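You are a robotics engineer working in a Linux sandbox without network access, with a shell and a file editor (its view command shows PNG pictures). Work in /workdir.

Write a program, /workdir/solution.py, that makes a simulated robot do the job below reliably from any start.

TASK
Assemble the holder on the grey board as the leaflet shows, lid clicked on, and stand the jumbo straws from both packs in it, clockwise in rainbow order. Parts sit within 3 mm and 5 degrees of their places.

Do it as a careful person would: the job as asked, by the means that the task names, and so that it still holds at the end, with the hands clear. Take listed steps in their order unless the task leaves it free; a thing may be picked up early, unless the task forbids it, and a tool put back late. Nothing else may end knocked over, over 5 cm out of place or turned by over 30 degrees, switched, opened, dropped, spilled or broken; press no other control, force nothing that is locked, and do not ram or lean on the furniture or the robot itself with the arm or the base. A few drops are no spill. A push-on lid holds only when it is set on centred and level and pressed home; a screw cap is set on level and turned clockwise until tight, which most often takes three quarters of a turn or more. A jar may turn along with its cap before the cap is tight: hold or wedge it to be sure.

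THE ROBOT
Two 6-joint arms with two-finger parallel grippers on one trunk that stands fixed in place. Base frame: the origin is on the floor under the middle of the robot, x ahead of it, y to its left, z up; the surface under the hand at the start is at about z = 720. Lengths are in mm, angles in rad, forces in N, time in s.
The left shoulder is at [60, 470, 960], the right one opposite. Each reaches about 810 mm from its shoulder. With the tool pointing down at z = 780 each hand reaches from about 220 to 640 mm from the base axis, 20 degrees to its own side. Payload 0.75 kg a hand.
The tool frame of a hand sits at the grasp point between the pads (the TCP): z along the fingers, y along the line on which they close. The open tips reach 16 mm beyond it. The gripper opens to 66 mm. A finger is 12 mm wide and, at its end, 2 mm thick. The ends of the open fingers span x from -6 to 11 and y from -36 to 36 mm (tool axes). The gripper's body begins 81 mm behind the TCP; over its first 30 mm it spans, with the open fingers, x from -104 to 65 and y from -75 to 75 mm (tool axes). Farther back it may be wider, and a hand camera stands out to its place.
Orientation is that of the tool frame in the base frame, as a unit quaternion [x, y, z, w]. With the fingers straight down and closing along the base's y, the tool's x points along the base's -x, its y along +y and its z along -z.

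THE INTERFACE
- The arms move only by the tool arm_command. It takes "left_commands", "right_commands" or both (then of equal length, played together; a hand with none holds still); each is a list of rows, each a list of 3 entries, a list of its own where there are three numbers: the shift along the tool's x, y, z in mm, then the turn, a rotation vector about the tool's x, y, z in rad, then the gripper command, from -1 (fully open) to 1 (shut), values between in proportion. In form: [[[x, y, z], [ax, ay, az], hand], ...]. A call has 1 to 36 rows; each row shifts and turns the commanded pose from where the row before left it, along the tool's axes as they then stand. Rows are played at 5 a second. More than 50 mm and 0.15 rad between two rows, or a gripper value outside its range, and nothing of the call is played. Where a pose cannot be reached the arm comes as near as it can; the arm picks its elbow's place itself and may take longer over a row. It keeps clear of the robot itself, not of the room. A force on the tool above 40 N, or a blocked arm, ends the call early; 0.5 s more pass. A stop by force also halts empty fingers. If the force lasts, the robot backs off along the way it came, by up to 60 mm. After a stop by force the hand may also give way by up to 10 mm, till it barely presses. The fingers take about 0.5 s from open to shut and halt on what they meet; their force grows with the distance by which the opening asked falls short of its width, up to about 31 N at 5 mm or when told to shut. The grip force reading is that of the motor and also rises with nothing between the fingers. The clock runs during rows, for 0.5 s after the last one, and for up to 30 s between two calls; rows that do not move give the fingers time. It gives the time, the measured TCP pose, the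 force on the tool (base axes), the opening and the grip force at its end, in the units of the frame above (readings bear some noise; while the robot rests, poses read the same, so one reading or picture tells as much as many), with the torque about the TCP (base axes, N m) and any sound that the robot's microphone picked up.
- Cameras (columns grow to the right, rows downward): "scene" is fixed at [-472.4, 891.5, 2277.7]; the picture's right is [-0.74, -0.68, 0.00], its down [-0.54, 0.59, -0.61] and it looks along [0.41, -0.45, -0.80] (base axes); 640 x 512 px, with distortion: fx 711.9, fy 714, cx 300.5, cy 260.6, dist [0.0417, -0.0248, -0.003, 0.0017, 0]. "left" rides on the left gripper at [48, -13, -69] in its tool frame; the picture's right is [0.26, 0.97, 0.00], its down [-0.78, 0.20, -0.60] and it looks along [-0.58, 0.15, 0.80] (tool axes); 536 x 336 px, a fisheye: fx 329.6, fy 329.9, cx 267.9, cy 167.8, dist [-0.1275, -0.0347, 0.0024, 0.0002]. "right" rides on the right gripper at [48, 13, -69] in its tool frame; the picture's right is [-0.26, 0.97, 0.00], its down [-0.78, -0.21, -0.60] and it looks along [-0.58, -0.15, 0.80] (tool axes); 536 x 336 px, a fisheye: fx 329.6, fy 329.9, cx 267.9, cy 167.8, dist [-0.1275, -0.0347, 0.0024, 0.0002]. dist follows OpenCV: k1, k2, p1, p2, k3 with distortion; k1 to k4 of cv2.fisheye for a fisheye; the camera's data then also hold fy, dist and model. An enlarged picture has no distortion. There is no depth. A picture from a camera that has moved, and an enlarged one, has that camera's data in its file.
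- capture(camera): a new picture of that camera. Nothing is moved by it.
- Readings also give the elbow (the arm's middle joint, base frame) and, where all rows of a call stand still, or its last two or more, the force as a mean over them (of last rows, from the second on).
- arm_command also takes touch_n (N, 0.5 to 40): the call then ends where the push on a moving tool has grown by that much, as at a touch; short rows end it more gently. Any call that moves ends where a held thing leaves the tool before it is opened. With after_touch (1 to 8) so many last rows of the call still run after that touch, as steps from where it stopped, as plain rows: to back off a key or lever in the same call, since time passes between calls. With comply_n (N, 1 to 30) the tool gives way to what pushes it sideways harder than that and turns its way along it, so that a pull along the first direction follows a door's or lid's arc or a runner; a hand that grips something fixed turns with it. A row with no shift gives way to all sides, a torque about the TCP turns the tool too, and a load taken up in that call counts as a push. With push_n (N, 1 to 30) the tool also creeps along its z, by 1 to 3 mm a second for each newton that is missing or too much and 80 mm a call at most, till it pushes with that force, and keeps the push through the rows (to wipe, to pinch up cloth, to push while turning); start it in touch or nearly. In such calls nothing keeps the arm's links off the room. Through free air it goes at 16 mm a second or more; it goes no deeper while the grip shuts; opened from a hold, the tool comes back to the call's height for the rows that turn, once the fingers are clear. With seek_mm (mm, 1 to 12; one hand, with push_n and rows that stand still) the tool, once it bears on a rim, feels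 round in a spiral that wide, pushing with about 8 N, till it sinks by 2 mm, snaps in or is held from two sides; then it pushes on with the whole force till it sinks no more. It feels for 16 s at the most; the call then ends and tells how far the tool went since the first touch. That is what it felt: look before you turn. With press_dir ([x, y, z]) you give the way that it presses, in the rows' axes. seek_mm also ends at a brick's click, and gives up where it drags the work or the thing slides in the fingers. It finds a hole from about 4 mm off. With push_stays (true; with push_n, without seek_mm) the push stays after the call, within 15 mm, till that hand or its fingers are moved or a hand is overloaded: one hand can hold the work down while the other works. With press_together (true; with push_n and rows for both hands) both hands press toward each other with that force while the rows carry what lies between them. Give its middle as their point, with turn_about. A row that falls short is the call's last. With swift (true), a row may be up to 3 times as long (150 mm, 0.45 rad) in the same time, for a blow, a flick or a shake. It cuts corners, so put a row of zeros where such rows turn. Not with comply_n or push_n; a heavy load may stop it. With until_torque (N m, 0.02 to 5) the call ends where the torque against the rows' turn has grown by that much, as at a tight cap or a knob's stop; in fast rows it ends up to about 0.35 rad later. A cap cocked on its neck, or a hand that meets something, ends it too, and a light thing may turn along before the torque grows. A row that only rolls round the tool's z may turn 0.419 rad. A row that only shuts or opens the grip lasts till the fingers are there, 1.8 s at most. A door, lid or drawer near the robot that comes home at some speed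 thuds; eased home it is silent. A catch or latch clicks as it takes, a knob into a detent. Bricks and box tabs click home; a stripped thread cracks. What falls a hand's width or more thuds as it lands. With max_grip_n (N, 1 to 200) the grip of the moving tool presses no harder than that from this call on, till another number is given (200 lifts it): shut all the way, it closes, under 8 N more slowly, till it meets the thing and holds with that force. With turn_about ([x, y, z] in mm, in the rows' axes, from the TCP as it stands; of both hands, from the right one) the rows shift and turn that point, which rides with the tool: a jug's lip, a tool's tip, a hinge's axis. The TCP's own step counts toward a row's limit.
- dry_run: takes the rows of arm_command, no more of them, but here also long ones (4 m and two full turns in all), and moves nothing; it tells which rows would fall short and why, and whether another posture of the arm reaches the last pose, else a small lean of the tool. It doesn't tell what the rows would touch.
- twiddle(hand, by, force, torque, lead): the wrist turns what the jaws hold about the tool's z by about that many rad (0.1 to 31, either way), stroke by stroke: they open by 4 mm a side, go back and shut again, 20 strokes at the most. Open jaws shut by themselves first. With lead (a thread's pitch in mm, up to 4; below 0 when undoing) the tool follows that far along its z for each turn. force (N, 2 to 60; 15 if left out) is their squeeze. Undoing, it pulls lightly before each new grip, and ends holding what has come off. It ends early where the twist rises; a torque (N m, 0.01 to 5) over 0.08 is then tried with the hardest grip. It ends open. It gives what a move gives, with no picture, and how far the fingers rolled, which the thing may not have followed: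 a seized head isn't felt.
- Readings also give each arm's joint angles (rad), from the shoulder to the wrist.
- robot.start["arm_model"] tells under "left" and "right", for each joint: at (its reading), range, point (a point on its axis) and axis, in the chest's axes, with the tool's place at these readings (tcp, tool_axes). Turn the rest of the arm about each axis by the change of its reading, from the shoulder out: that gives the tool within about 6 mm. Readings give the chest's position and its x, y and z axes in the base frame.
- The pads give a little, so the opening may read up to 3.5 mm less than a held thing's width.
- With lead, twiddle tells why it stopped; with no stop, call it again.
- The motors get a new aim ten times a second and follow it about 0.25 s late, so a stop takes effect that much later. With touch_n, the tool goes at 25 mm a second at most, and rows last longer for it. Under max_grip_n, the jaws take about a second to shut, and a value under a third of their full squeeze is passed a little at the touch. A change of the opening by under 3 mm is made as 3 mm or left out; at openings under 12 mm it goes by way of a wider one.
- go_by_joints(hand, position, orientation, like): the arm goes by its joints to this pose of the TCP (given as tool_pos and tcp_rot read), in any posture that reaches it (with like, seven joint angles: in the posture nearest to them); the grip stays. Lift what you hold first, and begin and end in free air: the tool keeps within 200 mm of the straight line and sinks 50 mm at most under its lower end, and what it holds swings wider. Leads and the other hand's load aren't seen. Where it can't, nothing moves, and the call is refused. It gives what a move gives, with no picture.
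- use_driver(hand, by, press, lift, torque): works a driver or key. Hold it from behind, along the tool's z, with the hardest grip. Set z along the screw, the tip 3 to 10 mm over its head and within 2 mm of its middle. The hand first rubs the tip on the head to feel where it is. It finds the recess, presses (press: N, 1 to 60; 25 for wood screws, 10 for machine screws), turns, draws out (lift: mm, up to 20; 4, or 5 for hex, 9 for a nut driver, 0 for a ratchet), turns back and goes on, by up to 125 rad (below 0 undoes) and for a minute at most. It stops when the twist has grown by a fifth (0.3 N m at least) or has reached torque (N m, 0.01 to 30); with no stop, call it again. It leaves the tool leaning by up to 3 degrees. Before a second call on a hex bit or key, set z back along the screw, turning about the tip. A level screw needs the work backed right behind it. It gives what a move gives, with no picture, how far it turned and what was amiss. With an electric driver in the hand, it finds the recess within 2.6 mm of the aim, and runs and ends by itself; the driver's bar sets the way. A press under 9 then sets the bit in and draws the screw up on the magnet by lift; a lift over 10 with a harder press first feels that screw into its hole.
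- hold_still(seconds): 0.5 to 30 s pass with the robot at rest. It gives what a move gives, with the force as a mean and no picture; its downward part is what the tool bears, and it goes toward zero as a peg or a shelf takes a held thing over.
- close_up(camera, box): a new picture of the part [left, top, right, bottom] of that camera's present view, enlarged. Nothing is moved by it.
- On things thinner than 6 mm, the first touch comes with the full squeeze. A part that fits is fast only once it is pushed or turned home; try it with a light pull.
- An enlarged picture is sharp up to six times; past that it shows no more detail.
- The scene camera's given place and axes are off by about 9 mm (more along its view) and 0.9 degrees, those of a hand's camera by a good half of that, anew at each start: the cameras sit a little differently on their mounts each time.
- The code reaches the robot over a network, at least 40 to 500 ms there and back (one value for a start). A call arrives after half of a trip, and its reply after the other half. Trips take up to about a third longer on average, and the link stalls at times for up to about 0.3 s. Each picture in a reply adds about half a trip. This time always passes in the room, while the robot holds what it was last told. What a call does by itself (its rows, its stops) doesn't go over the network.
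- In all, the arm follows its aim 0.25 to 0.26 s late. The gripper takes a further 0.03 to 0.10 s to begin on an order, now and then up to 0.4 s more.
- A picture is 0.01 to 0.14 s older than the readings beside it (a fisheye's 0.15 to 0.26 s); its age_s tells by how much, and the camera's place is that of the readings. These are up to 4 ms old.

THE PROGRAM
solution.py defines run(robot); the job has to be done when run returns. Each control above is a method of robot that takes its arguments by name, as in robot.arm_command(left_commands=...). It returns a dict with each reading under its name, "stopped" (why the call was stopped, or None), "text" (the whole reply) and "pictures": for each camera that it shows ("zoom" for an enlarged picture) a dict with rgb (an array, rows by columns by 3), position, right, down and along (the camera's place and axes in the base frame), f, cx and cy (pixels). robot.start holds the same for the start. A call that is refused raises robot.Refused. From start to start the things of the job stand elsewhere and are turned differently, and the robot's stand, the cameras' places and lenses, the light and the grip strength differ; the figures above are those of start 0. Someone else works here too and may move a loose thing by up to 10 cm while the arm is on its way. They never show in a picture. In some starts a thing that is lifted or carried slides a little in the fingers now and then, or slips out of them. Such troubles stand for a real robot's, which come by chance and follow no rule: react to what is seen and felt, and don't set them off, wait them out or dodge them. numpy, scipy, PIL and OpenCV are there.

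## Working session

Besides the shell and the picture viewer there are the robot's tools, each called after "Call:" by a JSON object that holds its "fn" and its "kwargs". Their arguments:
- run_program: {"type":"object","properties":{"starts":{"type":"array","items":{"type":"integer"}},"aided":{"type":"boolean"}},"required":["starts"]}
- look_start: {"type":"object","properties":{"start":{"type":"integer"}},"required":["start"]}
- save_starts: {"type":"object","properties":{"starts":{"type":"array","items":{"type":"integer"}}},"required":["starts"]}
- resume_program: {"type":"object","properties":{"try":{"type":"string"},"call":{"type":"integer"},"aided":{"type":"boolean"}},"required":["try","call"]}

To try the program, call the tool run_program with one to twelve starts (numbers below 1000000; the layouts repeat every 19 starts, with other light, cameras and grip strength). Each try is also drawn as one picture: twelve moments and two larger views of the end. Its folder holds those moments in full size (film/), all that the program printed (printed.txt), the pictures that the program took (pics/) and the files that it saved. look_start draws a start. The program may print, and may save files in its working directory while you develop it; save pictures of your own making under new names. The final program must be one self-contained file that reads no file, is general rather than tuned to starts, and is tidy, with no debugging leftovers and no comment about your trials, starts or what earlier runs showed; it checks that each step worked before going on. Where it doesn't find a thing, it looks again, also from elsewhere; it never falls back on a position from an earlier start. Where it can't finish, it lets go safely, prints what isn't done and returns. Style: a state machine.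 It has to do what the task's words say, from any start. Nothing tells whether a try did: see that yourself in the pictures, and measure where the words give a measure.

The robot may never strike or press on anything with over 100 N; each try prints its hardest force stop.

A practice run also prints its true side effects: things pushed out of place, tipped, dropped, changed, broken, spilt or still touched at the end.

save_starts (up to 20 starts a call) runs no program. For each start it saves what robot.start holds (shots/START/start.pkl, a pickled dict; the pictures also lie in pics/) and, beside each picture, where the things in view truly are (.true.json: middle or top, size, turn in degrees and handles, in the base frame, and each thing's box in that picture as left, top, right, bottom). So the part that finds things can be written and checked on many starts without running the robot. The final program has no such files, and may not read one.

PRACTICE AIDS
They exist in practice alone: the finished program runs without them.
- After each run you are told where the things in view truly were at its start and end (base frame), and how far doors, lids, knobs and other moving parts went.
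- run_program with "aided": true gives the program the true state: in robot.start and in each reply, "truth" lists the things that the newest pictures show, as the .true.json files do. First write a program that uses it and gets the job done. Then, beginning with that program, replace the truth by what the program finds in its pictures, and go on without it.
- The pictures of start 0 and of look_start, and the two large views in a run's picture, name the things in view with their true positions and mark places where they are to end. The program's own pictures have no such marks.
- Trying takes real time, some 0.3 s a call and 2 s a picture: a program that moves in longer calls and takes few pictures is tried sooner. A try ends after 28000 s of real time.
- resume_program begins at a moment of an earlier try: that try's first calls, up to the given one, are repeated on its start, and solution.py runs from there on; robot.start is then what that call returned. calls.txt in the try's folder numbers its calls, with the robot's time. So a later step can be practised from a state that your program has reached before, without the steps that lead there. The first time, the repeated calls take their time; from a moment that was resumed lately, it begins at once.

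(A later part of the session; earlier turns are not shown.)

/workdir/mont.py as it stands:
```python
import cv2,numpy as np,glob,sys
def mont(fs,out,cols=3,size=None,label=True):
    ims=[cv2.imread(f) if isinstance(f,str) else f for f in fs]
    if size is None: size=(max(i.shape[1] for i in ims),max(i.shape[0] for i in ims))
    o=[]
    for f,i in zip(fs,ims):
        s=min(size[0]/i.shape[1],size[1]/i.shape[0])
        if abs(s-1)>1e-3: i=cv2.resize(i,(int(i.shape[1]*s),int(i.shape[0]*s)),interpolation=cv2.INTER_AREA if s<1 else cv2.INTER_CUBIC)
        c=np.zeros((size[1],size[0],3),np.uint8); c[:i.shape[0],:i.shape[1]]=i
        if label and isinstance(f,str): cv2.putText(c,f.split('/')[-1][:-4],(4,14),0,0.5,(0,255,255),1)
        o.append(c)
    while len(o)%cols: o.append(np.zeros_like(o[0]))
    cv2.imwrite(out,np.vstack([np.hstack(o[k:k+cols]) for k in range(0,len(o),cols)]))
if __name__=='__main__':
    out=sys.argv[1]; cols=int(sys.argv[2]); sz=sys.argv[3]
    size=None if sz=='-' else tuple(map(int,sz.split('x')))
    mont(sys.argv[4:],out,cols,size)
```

Call:
{"fn": "run_program", "kwargs": {"starts": [119,120,121,122,123,130,131,132,133,134,135,136]}}

```text
start 119: the program ran to its end; ended at 1849 s after 886 calls; force stops 0; side effects: none; picture: runs/041_start119/film.png
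truly, at the start (base frame, mm): straw holder middle [420.0, 36.0, 778.0], turned -94.0 degrees; drain insert middle [410.0, -99.0, 770.0], turned -94.0 degrees; jumbo straw middle [358.0, 419.0, 737.0], turned 80.0 degrees; jumbo straw middle [385.0, 414.0, 737.0], turned 80.0 degrees; jumbo straw middle [413.0, 409.0, 737.0], turned 80.0 degrees; jumbo straw middle [440.0, 404.0, 737.0], turned 80.0 degrees; jumbo straw middle [468.0, 399.0, 737.0], turned 80.0 degrees; jumbo straw middle [495.0, 394.0, 737.0], turned 80.0 degrees; jumbo straw middle [409.0, -326.0, 737.0], turned -93.0 degrees; jumbo straw middle [436.0, -328.0, 737.0], turned -93.0 degrees; jumbo straw middle [464.0, -329.0, 737.0], turned -93.0 degrees; jumbo straw middle [492.0, -331.0, 737.0], turned -93.0 degrees; jumbo straw middle [520.0, -332.0, 737.0], turned -93.0 degrees; jumbo straw middle [548.0, -333.0, 737.0], turned -93.0 degrees; holder lid middle [430.0, 172.0, 746.0], turned -94.0 degrees; parts board middle [420.0, 36.0, 723.0], turned -94.0 degrees
truly, at the end (base frame, mm): straw holder middle [420.0, 36.0, 778.0], turned -94.0 degrees; drain insert middle [421.0, 35.0, 775.0], turned -94.0 degrees; jumbo straw middle [399.0, 6.0, 844.0], turned -9.0 degrees; jumbo straw middle [440.0, 65.0, 844.0], turned -89.0 degrees; jumbo straw middle [456.0, 33.0, 844.0], turned -90.0 degrees; jumbo straw middle [384.0, 37.0, 844.0], turned -90.0 degrees; jumbo straw middle [435.0, 4.0, 844.0], turned -10.0 degrees; jumbo straw middle [404.0, 68.0, 844.0], turned -89.0 degrees; jumbo straw middle [391.0, 56.0, 844.0], turned 11.0 degrees; jumbo straw middle [449.0, 15.0, 844.0], turned 90.0 degrees; jumbo straw middle [423.0, 71.0, 844.0], turned 101.0 degrees; jumbo straw middle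 [388.0, 19.0, 844.0], turned 101.0 degrees; jumbo straw middle [452.0, 51.0, 844.0], turned 11.0 degrees; jumbo straw middle [418.0, -1.0, 844.0], turned 10.0 degrees; holder lid middle [420.0, 36.0, 844.0], turned -94.0 degrees; straw pack middle [430.0, 426.0, 735.0], turned -100.0 degrees
Done.

start 120: the program ran to its end; ended at 1700 s after 933 calls; force stops 0; side effects: none; picture: runs/041_start120/film.png
truly, at the start (base frame, mm): straw holder middle [315.0, 13.0, 778.0], turned -93.0 degrees; drain insert middle [309.0, -122.0, 770.0], turned -93.0 degrees; jumbo straw middle [266.0, 341.0, 737.0], turned 102.0 degrees; jumbo straw middle [293.0, 347.0, 737.0], turned 102.0 degrees; jumbo straw middle [321.0, 353.0, 737.0], turned 102.0 degrees; jumbo straw middle [348.0, 359.0, 737.0], turned 102.0 degrees; jumbo straw middle [375.0, 364.0, 737.0], turned 102.0 degrees; jumbo straw middle [403.0, 370.0, 737.0], turned 102.0 degrees; jumbo straw middle [321.0, -313.0, 737.0], turned -108.0 degrees; jumbo straw middle [348.0, -321.0, 737.0], turned -108.0 degrees; jumbo straw middle [374.0, -330.0, 737.0], turned -108.0 degrees; jumbo straw middle [401.0, -338.0, 737.0], turned -108.0 degrees; jumbo straw middle [428.0, -347.0, 737.0], turned -108.0 degrees; jumbo straw middle [455.0, -355.0, 737.0], turned -108.0 degrees; holder lid middle [321.0, 149.0, 746.0], turned -93.0 degrees; straw holder leaflet middle [525.0, 0.0, 853.0], turned -90.0 degrees
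truly, at the end (base frame, mm): straw holder middle [314.0, 12.0, 778.0], turned -92.0 degrees; drain insert middle [313.0, 12.0, 775.0], turned -93.0 degrees; jumbo straw middle [295.0, -19.0, 844.0], turned -90.0 degrees; jumbo straw middle [334.0, 43.0, 844.0], turned -101.0 degrees; jumbo straw middle [350.0, 11.0, 844.0], turned -100.0 degrees; jumbo straw middle [277.0, 13.0, 844.0], turned -100.0 degrees; jumbo straw middle [332.0, -19.0, 844.0], turned -111.0 degrees; jumbo straw middle [296.0, 44.0, 844.0], turned -101.0 degrees; jumbo straw middle [282.0, 31.0, 844.0], turned 100.0 degrees; jumbo straw middle [344.0, -7.0, 844.0], turned 101.0 degrees; jumbo straw middle [314.0, 48.0, 844.0], turned 110.0 degrees; jumbo straw middle [281.0, -5.0, 844.0], turned 111.0 degrees; jumbo straw middle [345.0, 30.0, 844.0], turned 112.0 degrees; jumbo straw middle [312.0, -24.0, 844.0], turned 123.0 degrees; holder lid middle [314.0, 12.0, 844.0], turned -92.0 degrees; straw pack middle [316.0, 382.0, 735.0], turned -88.0 degrees
Setback: the purple straw of the right pack does not go into its hole
Done.

start 121: the program ran to its end; ended at 1605 s after 908 calls; force stops 0; side effects: none; picture: runs/041_start121/film.png
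truly, at the start (base frame, mm): straw holder middle [470.0, -40.0, 778.0], turned -92.0 degrees; drain insert middle [465.0, -175.0, 770.0], turned -92.0 degrees; jumbo straw middle [425.0, 308.0, 737.0], turned 88.0 degrees; jumbo straw middle [453.0, 308.0, 737.0], turned 88.0 degrees; jumbo straw middle [481.0, 307.0, 737.0], turned 88.0 degrees; jumbo straw middle [509.0, 306.0, 737.0], turned 88.0 degrees; jumbo straw middle [537.0, 305.0, 737.0], turned 88.0 degrees; jumbo straw middle [565.0, 305.0, 737.0], turned 88.0 degrees; jumbo straw middle [417.0, -418.0, 737.0], turned -87.0 degrees; jumbo straw middle [445.0, -417.0, 737.0], turned -87.0 degrees; jumbo straw middle [473.0, -416.0, 737.0], turned -87.0 degrees; jumbo straw middle [501.0, -415.0, 737.0], turned -87.0 degrees; jumbo straw middle [529.0, -413.0, 737.0], turned -87.0 degrees; jumbo straw middle [557.0, -412.0, 737.0], turned -87.0 degrees; holder lid middle [474.0, 97.0, 746.0], turned -92.0 degrees; parts board middle [470.0, -40.0, 723.0], turned -92.0 degrees
truly, at the end (base frame, mm): straw holder middle [471.0, -40.0, 778.0], turned -92.0 degrees; drain insert middle [470.0, -40.0, 775.0], turned -91.0 degrees; jumbo straw middle [450.0, -70.0, 844.0], turned -11.0 degrees; jumbo straw middle [490.0, -9.0, 844.0], turned -91.0 degrees; jumbo straw middle [507.0, -41.0, 844.0], turned -91.0 degrees; jumbo straw middle [435.0, -39.0, 844.0], turned -91.0 degrees; jumbo straw middle [488.0, -71.0, 844.0], turned -32.0 degrees; jumbo straw middle [454.0, -8.0, 844.0], turned -90.0 degrees; jumbo straw middle [441.0, -21.0, 844.0], turned 10.0 degrees; jumbo straw middle [501.0, -58.0, 844.0], turned 89.0 degrees; jumbo straw middle [471.0, -5.0, 844.0], turned 0.0 degrees; jumbo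 straw middle [438.0, -56.0, 844.0], turned 89.0 degrees; jumbo straw middle [503.0, -24.0, 844.0], turned 89.0 degrees; jumbo straw middle [468.0, -76.0, 844.0], turned 21.0 degrees; holder lid middle [471.0, -40.0, 844.0], turned -92.0 degrees; straw pack middle [475.0, 356.0, 735.0], turned -108.0 degrees
Setback: the green straw of the right pack does not go into its hole
Done.

start 122: the program ran to its end; ended at 1874 s after 946 calls; force stops 0; side effects: none; picture: runs/041_start122/film.png
truly, at the start (base frame, mm): straw holder middle [381.0, 96.0, 778.0], turned -89.0 degrees; drain insert middle [382.0, -39.0, 770.0], turned -89.0 degrees; jumbo straw middle [317.0, 477.0, 737.0], turned 84.0 degrees; jumbo straw middle [344.0, 474.0, 737.0], turned 84.0 degrees; jumbo straw middle [372.0, 471.0, 737.0], turned 84.0 degrees; jumbo straw middle [400.0, 468.0, 737.0], turned 84.0 degrees; jumbo straw middle [428.0, 465.0, 737.0], turned 84.0 degrees; jumbo straw middle [456.0, 462.0, 737.0], turned 84.0 degrees; jumbo straw middle [396.0, -272.0, 737.0], turned -88.0 degrees; jumbo straw middle [424.0, -271.0, 737.0], turned -88.0 degrees; jumbo straw middle [452.0, -270.0, 737.0], turned -88.0 degrees; jumbo straw middle [480.0, -269.0, 737.0], turned -88.0 degrees; jumbo straw middle [508.0, -268.0, 737.0], turned -88.0 degrees; jumbo straw middle [536.0, -267.0, 737.0], turned -88.0 degrees; holder lid middle [380.0, 233.0, 746.0], turned -89.0 degrees; parts board middle [381.0, 96.0, 723.0], turned -89.0 degrees
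truly, at the end (base frame, mm): straw holder middle [381.0, 96.0, 778.0], turned -89.0 degrees; drain insert middle [382.0, 96.0, 775.0], turned -90.0 degrees; jumbo straw middle [363.0, 65.0, 844.0], turned -10.0 degrees; jumbo straw middle [398.0, 127.0, 844.0], turned -80.0 degrees; jumbo straw middle [416.0, 96.0, 844.0], turned -88.0 degrees; jumbo straw middle [344.0, 95.0, 844.0], turned -89.0 degrees; jumbo straw middle [400.0, 65.0, 844.0], turned -10.0 degrees; jumbo straw middle [361.0, 126.0, 844.0], turned -79.0 degrees; jumbo straw middle [348.0, 113.0, 844.0], turned 113.0 degrees; jumbo straw middle [411.0, 78.0, 844.0], turned 101.0 degrees; jumbo straw middle [380.0, 131.0, 844.0], turned 131.0 degrees; jumbo straw middle [350.0, 77.0, 844.0], turned 100.0 degrees; jumbo straw middle [412.0, 114.0, 844.0], turned 20.0 degrees; jumbo straw middle [381.0, 60.0, 844.0], turned 21.0 degrees; holder lid middle [381.0, 96.0, 844.0], turned -89.0 degrees; straw pack middle [388.0, 489.0, 735.0], turned -96.0 degrees
Setback: the green straw of the left pack does not go into its hole
Setback: the green straw of the left pack does not go into its hole
Setback: the green straw of the right pack or the holder has shifted
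Setback: the green straw of the right pack does not go into its hole
Done.

start 123: the program ran to its end; ended at 1979 s after 900 calls; force stops 0; side effects: none; picture: runs/041_start123/film.png
truly, at the start (base frame, mm): straw holder middle [322.0, -1.0, 778.0], turned -92.0 degrees; drain insert middle [317.0, -135.0, 770.0], turned -92.0 degrees; jumbo straw middle [281.0, 360.0, 737.0], turned 100.0 degrees; jumbo straw middle [308.0, 365.0, 737.0], turned 100.0 degrees; jumbo straw middle [336.0, 370.0, 737.0], turned 100.0 degrees; jumbo straw middle [363.0, 375.0, 737.0], turned 100.0 degrees; jumbo straw middle [391.0, 380.0, 737.0], turned 100.0 degrees; jumbo straw middle [418.0, 385.0, 737.0], turned 100.0 degrees; jumbo straw middle [283.0, -400.0, 737.0], turned -70.0 degrees; jumbo straw middle [309.0, -390.0, 737.0], turned -70.0 degrees; jumbo straw middle [336.0, -380.0, 737.0], turned -70.0 degrees; jumbo straw middle [362.0, -370.0, 737.0], turned -70.0 degrees; jumbo straw middle [388.0, -361.0, 737.0], turned -70.0 degrees; jumbo straw middle [414.0, -351.0, 737.0], turned -70.0 degrees; holder lid middle [327.0, 136.0, 746.0], turned -92.0 degrees; straw holder leaflet middle [525.0, 0.0, 853.0], turned -90.0 degrees
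truly, at the end (base frame, mm): straw holder middle [322.0, 0.0, 778.0], turned -92.0 degrees; drain insert middle [323.0, 0.0, 775.0], turned -92.0 degrees; jumbo straw middle [303.0, -30.0, 844.0], turned -109.0 degrees; jumbo straw middle [340.0, 30.0, 844.0], turned -99.0 degrees; jumbo straw middle [358.0, -1.0, 844.0], turned -100.0 degrees; jumbo straw middle [285.0, 1.0, 844.0], turned -99.0 degrees; jumbo straw middle [338.0, -32.0, 844.0], turned -99.0 degrees; jumbo straw middle [305.0, 32.0, 844.0], turned -118.0 degrees; jumbo straw middle [292.0, 19.0, 844.0], turned 91.0 degrees; jumbo straw middle [352.0, -20.0, 844.0], turned 81.0 degrees; jumbo straw middle [323.0, 36.0, 844.0], turned 111.0 degrees; jumbo straw middle [290.0, -17.0, 844.0], turned 100.0 degrees; jumbo straw middle [354.0, 16.0, 844.0], turned 101.0 degrees; jumbo straw middle [320.0, -37.0, 844.0], turned 101.0 degrees; holder lid middle [322.0, 0.0, 844.0], turned -92.0 degrees; straw pack middle [325.0, 392.0, 735.0], turned -88.0 degrees
Setback: the yellow straw of the left pack does not go into its hole
Done.

start 130: the program ran to its end; ended at 1563 s after 871 calls; force stops 0; side effects: none; picture: runs/041_start130/film.png
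truly, at the start (base frame, mm): straw holder middle [300.0, -66.0, 778.0], turned -89.0 degrees; drain insert middle [302.0, -201.0, 770.0], turned -89.0 degrees; jumbo straw middle [286.0, 291.0, 737.0], turned 105.0 degrees; jumbo straw middle [313.0, 298.0, 737.0], turned 105.0 degrees; jumbo straw middle [340.0, 306.0, 737.0], turned 105.0 degrees; jumbo straw middle [367.0, 313.0, 737.0], turned 105.0 degrees; jumbo straw middle [394.0, 320.0, 737.0], turned 105.0 degrees; jumbo straw middle [421.0, 328.0, 737.0], turned 105.0 degrees; jumbo straw middle [262.0, -395.0, 737.0], turned -97.0 degrees; jumbo straw middle [290.0, -398.0, 737.0], turned -97.0 degrees; jumbo straw middle [318.0, -402.0, 737.0], turned -97.0 degrees; jumbo straw middle [345.0, -405.0, 737.0], turned -97.0 degrees; jumbo straw middle [373.0, -408.0, 737.0], turned -97.0 degrees; jumbo straw middle [401.0, -412.0, 737.0], turned -97.0 degrees; holder lid middle [297.0, 71.0, 746.0], turned -89.0 degrees; straw pack middle [329.0, -423.0, 735.0], turned -97.0 degrees
truly, at the end (base frame, mm): straw holder middle [299.0, -66.0, 778.0], turned -89.0 degrees; drain insert middle [299.0, -66.0, 775.0], turned -89.0 degrees; jumbo straw middle [282.0, -97.0, 844.0], turned -110.0 degrees; jumbo straw middle [317.0, -36.0, 844.0], turned -100.0 degrees; jumbo straw middle [335.0, -66.0, 844.0], turned -100.0 degrees; jumbo straw middle [264.0, -67.0, 844.0], turned -110.0 degrees; jumbo straw middle [317.0, -97.0, 844.0], turned -109.0 degrees; jumbo straw middle [280.0, -35.0, 844.0], turned -120.0 degrees; jumbo straw middle [267.0, -48.0, 844.0], turned 91.0 degrees; jumbo straw middle [330.0, -84.0, 844.0], turned 91.0 degrees; jumbo straw middle [299.0, -30.0, 844.0], turned 111.0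 degrees; jumbo straw middle [269.0, -86.0, 844.0], turned 102.0 degrees; jumbo straw middle [330.0, -47.0, 844.0], turned 102.0 degrees; jumbo straw middle [300.0, -103.0, 844.0], turned 100.0 degrees; holder lid middle [299.0, -66.0, 844.0], turned -89.0 degrees; straw pack middle [325.0, 334.0, 735.0], turned -86.0 degrees
Done.

start 131: the program ran to its end; ended at 1689 s after 932 calls; force stops 0; side effects: none; picture: runs/041_start131/film.png
truly, at the start (base frame, mm): straw holder middle [464.0, 13.0, 778.0], turned -88.0 degrees; drain insert middle [469.0, -122.0, 770.0], turned -88.0 degrees; jumbo straw middle [435.0, 363.0, 737.0], turned 101.0 degrees; jumbo straw middle [463.0, 368.0, 737.0], turned 101.0 degrees; jumbo straw middle [490.0, 374.0, 737.0], turned 101.0 degrees; jumbo straw middle [518.0, 379.0, 737.0], turned 101.0 degrees; jumbo straw middle [545.0, 385.0, 737.0], turned 101.0 degrees; jumbo straw middle [573.0, 391.0, 737.0], turned 101.0 degrees; jumbo straw middle [446.0, -350.0, 737.0], turned -96.0 degrees; jumbo straw middle [474.0, -353.0, 737.0], turned -96.0 degrees; jumbo straw middle [501.0, -356.0, 737.0], turned -96.0 degrees; jumbo straw middle [529.0, -359.0, 737.0], turned -96.0 degrees; jumbo straw middle [557.0, -362.0, 737.0], turned -96.0 degrees; jumbo straw middle [585.0, -365.0, 737.0], turned -96.0 degrees; holder lid middle [459.0, 150.0, 746.0], turned -88.0 degrees; parts board middle [464.0, 13.0, 723.0], turned -88.0 degrees
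truly, at the end (base frame, mm): straw holder middle [464.0, 12.0, 778.0], turned -88.0 degrees; drain insert middle [465.0, 13.0, 775.0], turned -88.0 degrees; jumbo straw middle [449.0, -19.0, 844.0], turned -11.0 degrees; jumbo straw middle [481.0, 45.0, 844.0], turned -91.0 degrees; jumbo straw middle [500.0, 14.0, 844.0], turned -89.0 degrees; jumbo straw middle [428.0, 12.0, 844.0], turned -90.0 degrees; jumbo straw middle [484.0, -18.0, 844.0], turned 0.0 degrees; jumbo straw middle [446.0, 42.0, 844.0], turned -90.0 degrees; jumbo straw middle [433.0, 30.0, 844.0], turned 11.0 degrees; jumbo straw middle [496.0, -4.0, 844.0], turned 89.0 degrees; jumbo straw middle [463.0, 48.0, 844.0], turned 10.0 degrees; jumbo straw middle [434.0, -7.0, 844.0], turned 9.0 degrees; jumbo straw middle [494.0, 31.0, 844.0], turned 90.0 degrees; jumbo straw middle [466.0, -23.0, 844.0], turned 10.0 degrees; holder lid middle [464.0, 12.0, 844.0], turned -88.0 degrees; straw pack middle [480.0, 417.0, 735.0], turned -96.0 degrees
Setback: the purple straw of the right pack does not go into its hole
Done.

start 132: the program ran to its end; ended at 1735 s after 975 calls; force stops 0; side effects: none; picture: runs/041_start132/film.png
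truly, at the start (base frame, mm): straw holder middle [316.0, 90.0, 778.0], turned -88.0 degrees; drain insert middle [321.0, -45.0, 770.0], turned -88.0 degrees; jumbo straw middle [245.0, 479.0, 737.0], turned 90.0 degrees; jumbo straw middle [273.0, 479.0, 737.0], turned 90.0 degrees; jumbo straw middle [301.0, 480.0, 737.0], turned 90.0 degrees; jumbo straw middle [329.0, 480.0, 737.0], turned 90.0 degrees; jumbo straw middle [357.0, 480.0, 737.0], turned 90.0 degrees; jumbo straw middle [385.0, 480.0, 737.0], turned 90.0 degrees; jumbo straw middle [340.0, -248.0, 737.0], turned -85.0 degrees; jumbo straw middle [368.0, -246.0, 737.0], turned -85.0 degrees; jumbo straw middle [396.0, -243.0, 737.0], turned -85.0 degrees; jumbo straw middle [424.0, -241.0, 737.0], turned -85.0 degrees; jumbo straw middle [452.0, -238.0, 737.0], turned -85.0 degrees; jumbo straw middle [479.0, -236.0, 737.0], turned -85.0 degrees; holder lid middle [311.0, 227.0, 746.0], turned -88.0 degrees; straw holder leaflet middle [525.0, 100.0, 853.0], turned -90.0 degrees
truly, at the end (base frame, mm): straw holder middle [315.0, 90.0, 778.0], turned -88.0 degrees; drain insert middle [316.0, 89.0, 775.0], turned -88.0 degrees; jumbo straw middle [299.0, 59.0, 844.0], turned -84.0 degrees; jumbo straw middle [331.0, 123.0, 844.0], turned -90.0 degrees; jumbo straw middle [350.0, 92.0, 844.0], turned -90.0 degrees; jumbo straw middle [278.0, 88.0, 844.0], turned -100.0 degrees; jumbo straw middle [335.0, 61.0, 844.0], turned -10.0 degrees; jumbo straw middle [296.0, 121.0, 844.0], turned -105.0 degrees; jumbo straw middle [283.0, 107.0, 844.0], turned 99.0 degrees; jumbo straw middle [346.0, 74.0, 844.0], turned 100.0 degrees; jumbo straw middle [313.0, 126.0, 844.0], turned 112.0 degrees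; jumbo straw middle [285.0, 70.0, 844.0], turned 111.0 degrees; jumbo straw middle [346.0, 110.0, 844.0], turned 110.0 degrees; jumbo straw middle [316.0, 54.0, 844.0], turned 120.0 degrees; holder lid middle [315.0, 90.0, 844.0], turned -87.0 degrees; straw pack middle [316.0, 499.0, 735.0], turned -90.0 degrees
Setback: the blue straw of the left pack or the holder has shifted
Setback: the blue straw of the left pack or the holder has shifted
Done.

start 133: the program ran to its end; ended at 1650 s after 907 calls; force stops 0; side effects: none; picture: runs/041_start133/film.png
truly, at the start (base frame, mm): straw holder middle [331.0, 56.0, 778.0], turned -88.0 degrees; drain insert middle [336.0, -79.0, 770.0], turned -88.0 degrees; jumbo straw middle [268.0, 410.0, 737.0], turned 100.0 degrees; jumbo straw middle [295.0, 415.0, 737.0], turned 100.0 degrees; jumbo straw middle [323.0, 420.0, 737.0], turned 100.0 degrees; jumbo straw middle [351.0, 424.0, 737.0], turned 100.0 degrees; jumbo straw middle [378.0, 429.0, 737.0], turned 100.0 degrees; jumbo straw middle [406.0, 434.0, 737.0], turned 100.0 degrees; jumbo straw middle [291.0, -286.0, 737.0], turned -117.0 degrees; jumbo straw middle [316.0, -299.0, 737.0], turned -117.0 degrees; jumbo straw middle [341.0, -311.0, 737.0], turned -117.0 degrees; jumbo straw middle [366.0, -324.0, 737.0], turned -117.0 degrees; jumbo straw middle [391.0, -336.0, 737.0], turned -117.0 degrees; jumbo straw middle [416.0, -349.0, 737.0], turned -117.0 degrees; holder lid middle [325.0, 193.0, 746.0], turned -88.0 degrees; straw holder leaflet middle [525.0, 50.0, 853.0], turned -90.0 degrees
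truly, at the end (base frame, mm): straw holder middle [330.0, 56.0, 778.0], turned -88.0 degrees; drain insert middle [331.0, 56.0, 775.0], turned -88.0 degrees; jumbo straw middle [314.0, 25.0, 844.0], turned -99.0 degrees; jumbo straw middle [346.0, 89.0, 844.0], turned -80.0 degrees; jumbo straw middle [367.0, 59.0, 844.0], turned -10.0 degrees; jumbo straw middle [294.0, 55.0, 844.0], turned -99.0 degrees; jumbo straw middle [350.0, 26.0, 844.0], turned -30.0 degrees; jumbo straw middle [310.0, 87.0, 844.0], turned -100.0 degrees; jumbo straw middle [298.0, 73.0, 844.0], turned 106.0 degrees; jumbo straw middle [363.0, 40.0, 844.0], turned 100.0 degrees; jumbo straw middle [328.0, 93.0, 844.0], turned 111.0 degrees; jumbo straw middle [300.0, 36.0, 844.0], turned 111.0 degrees; jumbo straw middle [361.0, 75.0, 844.0], turned 111.0 degrees; jumbo straw middle [332.0, 20.0, 844.0], turned 110.0 degrees; holder lid middle [330.0, 56.0, 844.0], turned -87.0 degrees; straw pack middle [314.0, -335.0, 735.0], turned -99.0 degrees
Done.

start 134: the program ran to its end; ended at 1887 s after 950 calls; force stops 0; side effects: none; picture: runs/041_start134/film.png
truly, at the start (base frame, mm): straw holder middle [465.0, 61.0, 778.0], turned -93.0 degrees; drain insert middle [458.0, -73.0, 770.0], turned -93.0 degrees; jumbo straw middle [426.0, 412.0, 737.0], turned 80.0 degrees; jumbo straw middle [454.0, 407.0, 737.0], turned 80.0 degrees; jumbo straw middle [481.0, 403.0, 737.0], turned 80.0 degrees; jumbo straw middle [509.0, 398.0, 737.0], turned 80.0 degrees; jumbo straw middle [537.0, 393.0, 737.0], turned 80.0 degrees; jumbo straw middle [564.0, 388.0, 737.0], turned 80.0 degrees; jumbo straw middle [491.0, -272.0, 737.0], turned -100.0 degrees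; jumbo straw middle [519.0, -277.0, 737.0], turned -100.0 degrees; jumbo straw middle [547.0, -282.0, 737.0], turned -100.0 degrees; jumbo straw middle [574.0, -287.0, 737.0], turned -100.0 degrees; jumbo straw middle [602.0, -292.0, 737.0], turned -100.0 degrees; jumbo straw middle [629.0, -297.0, 737.0], turned -100.0 degrees; holder lid middle [473.0, 198.0, 746.0], turned -93.0 degrees; parts board middle [465.0, 61.0, 723.0], turned -93.0 degrees
truly, at the end (base frame, mm): straw holder middle [466.0, 61.0, 778.0], turned -93.0 degrees; drain insert middle [465.0, 62.0, 775.0], turned -93.0 degrees; jumbo straw middle [446.0, 31.0, 844.0], turned -9.0 degrees; jumbo straw middle [486.0, 91.0, 844.0], turned -79.0 degrees; jumbo straw middle [502.0, 59.0, 844.0], turned 0.0 degrees; jumbo straw middle [429.0, 64.0, 844.0], turned -91.0 degrees; jumbo straw middle [481.0, 29.0, 844.0], turned -10.0 degrees; jumbo straw middle [449.0, 93.0, 844.0], turned -79.0 degrees; jumbo straw middle [435.0, 82.0, 844.0], turned 100.0 degrees; jumbo straw middle [495.0, 41.0, 844.0], turned 91.0 degrees; jumbo straw middle [468.0, 97.0, 844.0], turned 88.0 degrees; jumbo straw middle [434.0, 45.0, 844.0], turned 11.0 degrees; jumbo straw middle [498.0, 77.0, 844.0], turned 30.0 degrees; jumbo straw middle [464.0, 25.0, 844.0], turned 19.0 degrees; holder lid middle [466.0, 61.0, 844.0], turned -94.0 degrees; straw pack middle [497.0, 419.0, 735.0], turned -100.0 degrees
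Setback: the purple straw of the right pack or the holder has shifted
Done.

start 135: the program ran to its end; ended at 1689 s after 877 calls; force stops 0; side effects: none; picture: runs/041_start135/film.png
truly, at the start (base frame, mm): straw holder middle [479.0, 69.0, 778.0], turned -91.0 degrees; drain insert middle [477.0, -66.0, 770.0], turned -91.0 degrees; jumbo straw middle [431.0, 421.0, 737.0], turned 79.0 degrees; jumbo straw middle [459.0, 416.0, 737.0], turned 79.0 degrees; jumbo straw middle [486.0, 411.0, 737.0], turned 79.0 degrees; jumbo straw middle [514.0, 405.0, 737.0], turned 79.0 degrees; jumbo straw middle [541.0, 400.0, 737.0], turned 79.0 degrees; jumbo straw middle [569.0, 395.0, 737.0], turned 79.0 degrees; jumbo straw middle [395.0, -322.0, 737.0], turned -86.0 degrees; jumbo straw middle [423.0, -320.0, 737.0], turned -86.0 degrees; jumbo straw middle [451.0, -318.0, 737.0], turned -86.0 degrees; jumbo straw middle [479.0, -316.0, 737.0], turned -86.0 degrees; jumbo straw middle [507.0, -314.0, 737.0], turned -86.0 degrees; jumbo straw middle [535.0, -313.0, 737.0], turned -86.0 degrees; holder lid middle [480.0, 206.0, 746.0], turned -91.0 degrees; parts board middle [479.0, 69.0, 723.0], turned -91.0 degrees
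truly, at the end (base frame, mm): straw holder middle [478.0, 69.0, 778.0], turned -90.0 degrees; jumbo straw middle [460.0, 38.0, 844.0], turned 0.0 degrees; jumbo straw middle [495.0, 99.0, 844.0], turned -81.0 degrees; jumbo straw middle [515.0, 69.0, 844.0], turned 0.0 degrees; jumbo straw middle [441.0, 68.0, 844.0], turned -90.0 degrees; jumbo straw middle [497.0, 38.0, 844.0], turned -10.0 degrees; jumbo straw middle [461.0, 100.0, 844.0], turned -108.0 degrees; jumbo straw middle [447.0, 86.0, 844.0], turned 21.0 degrees; jumbo straw middle [509.0, 51.0, 844.0], turned 80.0 degrees; jumbo straw middle [477.0, 104.0, 844.0], turned 81.0 degrees; jumbo straw middle [446.0, 50.0, 844.0], turned 9.0 degrees; jumbo straw middle [508.0, 86.0, 844.0], turned 30.0 degrees; jumbo straw middle [478.0, 32.0, 844.0], turned 20.0 degrees; holder lid middle [478.0, 69.0, 844.0], turned -90.0 degrees; straw pack middle [466.0, -336.0, 735.0], turned -87.0 degrees; straw pack middle [503.0, 426.0, 735.0], turned -101.0 degrees
Done.

start 136: the program ran to its end; ended at 1635 s after 879 calls; force stops 0; side effects: none; picture: runs/041_start136/film.png
truly, at the start (base frame, mm): straw holder middle [302.0, 11.0, 778.0], turned -87.0 degrees; drain insert middle [308.0, -124.0, 770.0], turned -87.0 degrees; jumbo straw middle [294.0, 376.0, 737.0], turned 91.0 degrees; jumbo straw middle [322.0, 377.0, 737.0], turned 91.0 degrees; jumbo straw middle [350.0, 377.0, 737.0], turned 91.0 degrees; jumbo straw middle [378.0, 378.0, 737.0], turned 91.0 degrees; jumbo straw middle [406.0, 378.0, 737.0], turned 91.0 degrees; jumbo straw middle [434.0, 379.0, 737.0], turned 91.0 degrees; jumbo straw middle [310.0, -343.0, 737.0], turned -107.0 degrees; jumbo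 straw middle [337.0, -351.0, 737.0], turned -107.0 degrees; jumbo straw middle [364.0, -359.0, 737.0], turned -107.0 degrees; jumbo straw middle [390.0, -368.0, 737.0], turned -107.0 degrees; jumbo straw middle [417.0, -376.0, 737.0], turned -107.0 degrees; jumbo straw middle [444.0, -384.0, 737.0], turned -107.0 degrees; holder lid middle [296.0, 147.0, 746.0], turned -87.0 degrees; straw holder leaflet middle [525.0, 0.0, 853.0], turned -90.0 degrees
truly, at the end (base frame, mm): straw holder middle [302.0, 10.0, 778.0], turned -87.0 degrees; drain insert middle [303.0, 11.0, 775.0], turned -87.0 degrees; jumbo straw middle [286.0, -21.0, 844.0], turned -110.0 degrees; jumbo straw middle [319.0, 42.0, 844.0], turned -93.0 degrees; jumbo straw middle [338.0, 12.0, 844.0], turned -100.0 degrees; jumbo straw middle [266.0, 9.0, 844.0], turned -111.0 degrees; jumbo straw middle [322.0, -19.0, 844.0], turned -120.0 degrees; jumbo straw middle [282.0, 40.0, 844.0], turned -100.0 degrees; jumbo straw middle [269.0, 26.0, 844.0], turned 90.0 degrees; jumbo straw middle [333.0, -6.0, 844.0], turned 99.0 degrees; jumbo straw middle [301.0, 46.0, 844.0], turned 111.0 degrees; jumbo straw middle [272.0, -9.0, 844.0], turned 100.0 degrees; jumbo straw middle [332.0, 30.0, 844.0], turned 100.0 degrees; jumbo straw middle [303.0, -26.0, 844.0], turned 100.0 degrees; holder lid middle [302.0, 10.0, 844.0], turned -87.0 degrees; straw pack middle [352.0, 409.0, 735.0], turned -102.0 degrees
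Done.
```

```bash
cd /workdir && ls runs/041_start122 runs/041_start122/film | head -40; for s in 119 120 121 122 123 130 131 132 133 134 135 136; do echo "== $s"; cat runs/041_start$s/printed.txt | cut -c1-160; done; md5sum solution.py
```

```text
runs/041_start122:
calls.txt
film
film.png
pics
printed.txt
solution.py

runs/041_start122/film:
00_0s.png
01_49s.png
02_106s.png
03_164s.png
04_273s.png
05_426s.png
06_662s.png
07_864s.png
08_1068s.png
09_1250s.png
10_1541s.png
11_1874s.png
== 119
Done.
== 120
Setback: the purple straw of the right pack does not go into its hole
Done.
== 121
Setback: the green straw of the right pack does not go into its hole
Done.
== 122
Setback: the green straw of the left pack does not go into its hole
Setback: the green straw of the left pack does not go into its hole
Setback: the green straw of the right pack or the holder has shifted
Setback: the green straw of the right pack does not go into its hole
Done.
== 123
Setback: the yellow straw of the left pack does not go into its hole
Done.
== 130
Done.
== 131
Setback: the purple straw of the right pack does not go into its hole
Done.
== 132
Setback: the blue straw of the left pack or the holder has shifted
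Setback: the blue straw of the left pack or the holder has shifted
Done.
== 133
Done.
== 134
Setback: the purple straw of the right pack or the holder has shifted
Done.
== 135
Done.
== 136
Done.
f386955230bfb26afa2e47fbe6054f96  solution.py
```

View /workdir/runs/041_start135/film.png

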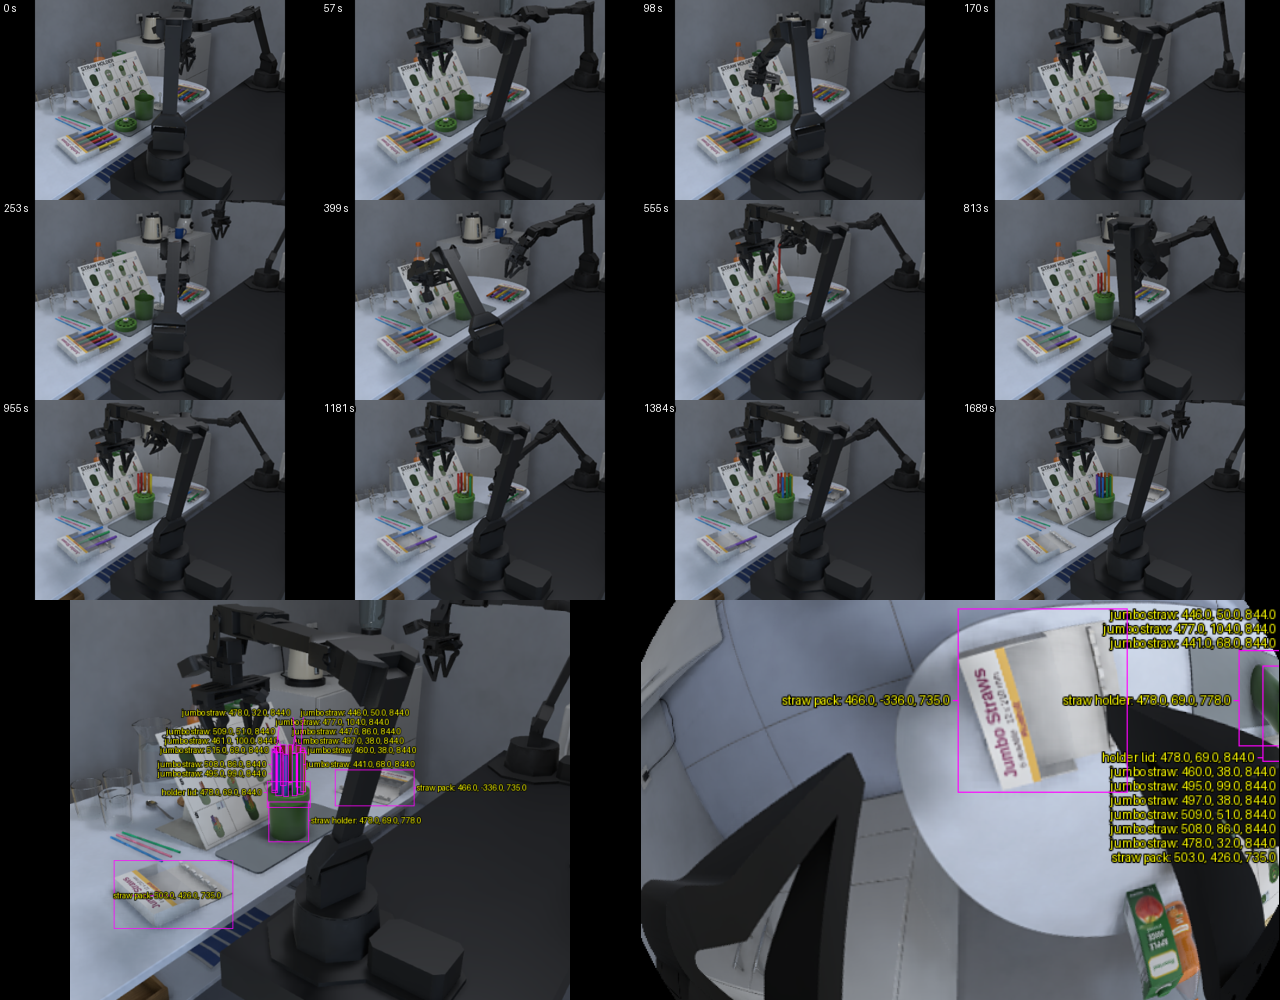

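```bash
cd /workdir && cat > /tmp/chk041.py <<'E'
import numpy as np
names="yellow purple red green orange blue green red blue yellow purple orange".split()
D={
119:((420,36,-94),(421,35,775,-94),(420,36,844,-94),"399 6 440 65 456 33 384 37 435 4 404 68 391 56 449 15 423 71 388 19 452 51 418 -1"),
120:((314,12,-92),(313,12,775,-93),(314,12,844,-92),"295 -19 334 43 350 11 277 13 332 -19 296 44 282 31 344 -7 314 48 281 -5 345 30 312 -24"),
121:((471,-40,-92),(470,-40,775,-91),(471,-40,844,-92),"450 -70 490 -9 507 -41 435 -39 488 -71 454 -8 441 -21 501 -58 471 -5 438 -56 503 -24 468 -76"),
122:((381,96,-89),(382,96,775,-90),(381,96,844,-89),"363 65 398 127 416 96 344 95 400 65 361 126 348 113 411 78 380 131 350 77 412 114 381 60"),
123:((322,0,-92),(323,0,775,-92),(322,0,844,-92),"303 -30 340 30 358 -1 285 1 338 -32 305 32 292 19 352 -20 323 36 290 -17 354 16 320 -37"),
130:((299,-66,-89),(299,-66,775,-89),(299,-66,844,-89),"282 -97 317 -36 335 -66 264 -67 317 -97 280 -35 267 -48 330 -84 299 -30 269 -86 330 -47 300 -103"),
131:((464,12,-88),(465,13,775,-88),(464,12,844,-88),"449 -19 481 45 500 14 428 12 484 -18 446 42 433 30 496 -4 463 48 434 -7 494 31 466 -23"),
132:((315,90,-88),(316,89,775,-88),(315,90,844,-87),"299 59 331 123 350 92 278 88 335 61 296 121 283 107 346 74 313 126 285 70 346 110 316 54"),
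133:((330,56,-88),(331,56,775,-88),(330,56,844,-87),"314 25 346 89 367 59 294 55 350 26 310 87 298 73 363 40 328 93 300 36 361 75 332 20"),
134:((466,61,-93),(465,62,775,-93),(466,61,844,-94),"446 31 486 91 502 59 429 64 481 29 449 93 435 82 495 41 468 97 434 45 498 77 464 25"),
135:((478,69,-90),None,(478,69,844,-90),"460 38 495 99 515 69 441 68 497 38 461 100 447 86 509 51 477 104 446 50 508 86 478 32"),
136:((302,10,-87),(303,11,775,-87),(302,10,844,-87),"286 -21 319 42 338 12 266 9 322 -19 282 40 269 26 333 -6 301 46 272 -9 332 30 303 -26"),
}
for s,(c,i,l,t) in D.items():
    P=np.array(t.split(),float).reshape(12,2)-c[:2]
    a=(-np.degrees(np.arctan2(P[:,1],P[:,0]))+15)%360
    o=[names[k][0] for k in np.argsort(a)]
    r=np.hypot(*P.T)
    print(s,''.join(o),'r %.1f..%.1f'%(r.min(),r.max()),'insert',None if i is None else (round(np.hypot(i[0]-c[0],i[1]-c[1]),1),i[3]-c[2]),'lid',(round(np.hypot(l[0]-c[0],l[1]-c[1]),1),l[3]-c[2]))
E
python /tmp/chk041.py; ls runs/041_start135/pics | wc -l; ls runs/041_start135/pics | grep png | sed -n 1,70p | tr '\n' ' '; awk 'NR>95 && NR<200' runs/041_start135/calls.txt | cut -c1-70 | grep -nE "capture|close_up" | head -40
```

```text
119 rrooyyggbbpp r 35.1..37.1 insert (np.float64(1.4), 0) lid (np.float64(0.0), 0)
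120 rrooyyggbbpp r 35.5..37.2 insert (np.float64(1.0), -1) lid (np.float64(0.0), 0)
121 rrooyyggbbpp r 35.0..36.7 insert (np.float64(1.0), 1) lid (np.float64(0.0), 0)
122 rrooyyggbbpp r 35.0..37.1 insert (np.float64(1.0), -1) lid (np.float64(0.0), 0)
123 rrooyyggbbpp r 35.0..37.1 insert (np.float64(1.0), 0) lid (np.float64(0.0), 0)
130 rrooyyggbbpp r 35.0..37.0 insert (np.float64(0.0), 0) lid (np.float64(0.0), 0)
131 rrooyyggbbpp r 34.4..37.1 insert (np.float64(1.4), 0) lid (np.float64(0.0), 0)
132 rrooyyggbbpp r 34.9..37.1 insert (np.float64(1.4), 0) lid (np.float64(0.0), 1)
133 rrooyyggbbpp r 34.9..37.1 insert (np.float64(1.0), 0) lid (np.float64(0.0), 1)
134 rrooyyggbbpp r 35.2..37.4 insert (np.float64(1.4), 0) lid (np.float64(0.0), -1)
135 rrooyyggbbpp r 34.5..37.2 insert None lid (np.float64(0.0), 0)
136 rrooyyggbbpp r 34.9..36.7 insert (np.float64(1.4), 0) lid (np.float64(0.0), 0)
302
000_left.png 000_right.png 000_scene.png 009_zoom.png 013_zoom.png 019_zoom.png 023_zoom.png 027_zoom.png 031_zoom.png 036_zoom.png 041_zoom.png 045_zoom.png 049_zoom.png 053_zoom.png 057_zoom.png 061_zoom.png 065_zoom.png 069_zoom.png 073_zoom.png 077_zoom.png 080_zoom.png 084_zoom.png 088_zoom.png 091_zoom.png 095_zoom.png 100_zoom.png 103_zoom.png 107_zoom.png 110_zoom.png 114_zoom.png 117_zoom.png 121_zoom.png 125_zoom.png 128_zoom.png 131_zoom.png 135_zoom.png 139_zoom.png 143_zoom.png 147_zoom.png 159_zoom.png 163_zoom.png 177_zoom.png 181_zoom.png 184_zoom.png 187_zoom.png 202_zoom.png 206_zoom.png 210_zoom.png 228_zoom.png 232_zoom.png 236_zoom.png 239_zoom.png 255_zoom.png 263_zoom.png 268_zoom.png 272_zoom.png 284_zoom.png 290_zoom.png 294_zoom.png 297_zoom.png 311_zoom.png 319_zoom.png 322_zoom.png 326_zoom.png 334_zoom.png 350_zoom.png 355_zoom.png 360_zoom.png 363_zoom.png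 379_zoom.png 1:96 211.2 s close_up
4:99 223.8 s close_up
7:102 230.3 s close_up
10:105 233.5 s close_up
13:108 238.0 s close_up
17:112 247.7 s close_up
20:115 254.6 s close_up
24:119 259.9 s close_up
35:130 280.8 s close_up
38:133 288.9 s close_up
51:146 316.4 s close_up
54:149 319.9 s close_up
57:152 324.6 s close_up
60:155 329.6 s close_up
74:169 350.7 s close_up
77:172 358.6 s close_up
81:176 370.0 s close_up
98:193 393.7 s close_up
101:196 401.0 s close_up
```

```bash
cd /workdir && P=runs/041_start135/pics && python mont.py /tmp/m135.png 3 420x300 $P/159_zoom.png $P/163_zoom.png $P/177_zoom.png $P/181_zoom.png $P/184_zoom.png $P/187_zoom.png $P/202_zoom.png $P/206_zoom.png $P/210_zoom.png $P/228_zoom.png $P/232_zoom.png $P/239_zoom.png; for s in 119 120 121 122 123 130 131 132 133 134 135 136; do ls runs/041_start$s/film/11_* ; done > /tmp/ends.txt; python mont.py /tmp/ends.png 4 400x320 $(cat /tmp/ends.txt)
```

```text
(no output)
```

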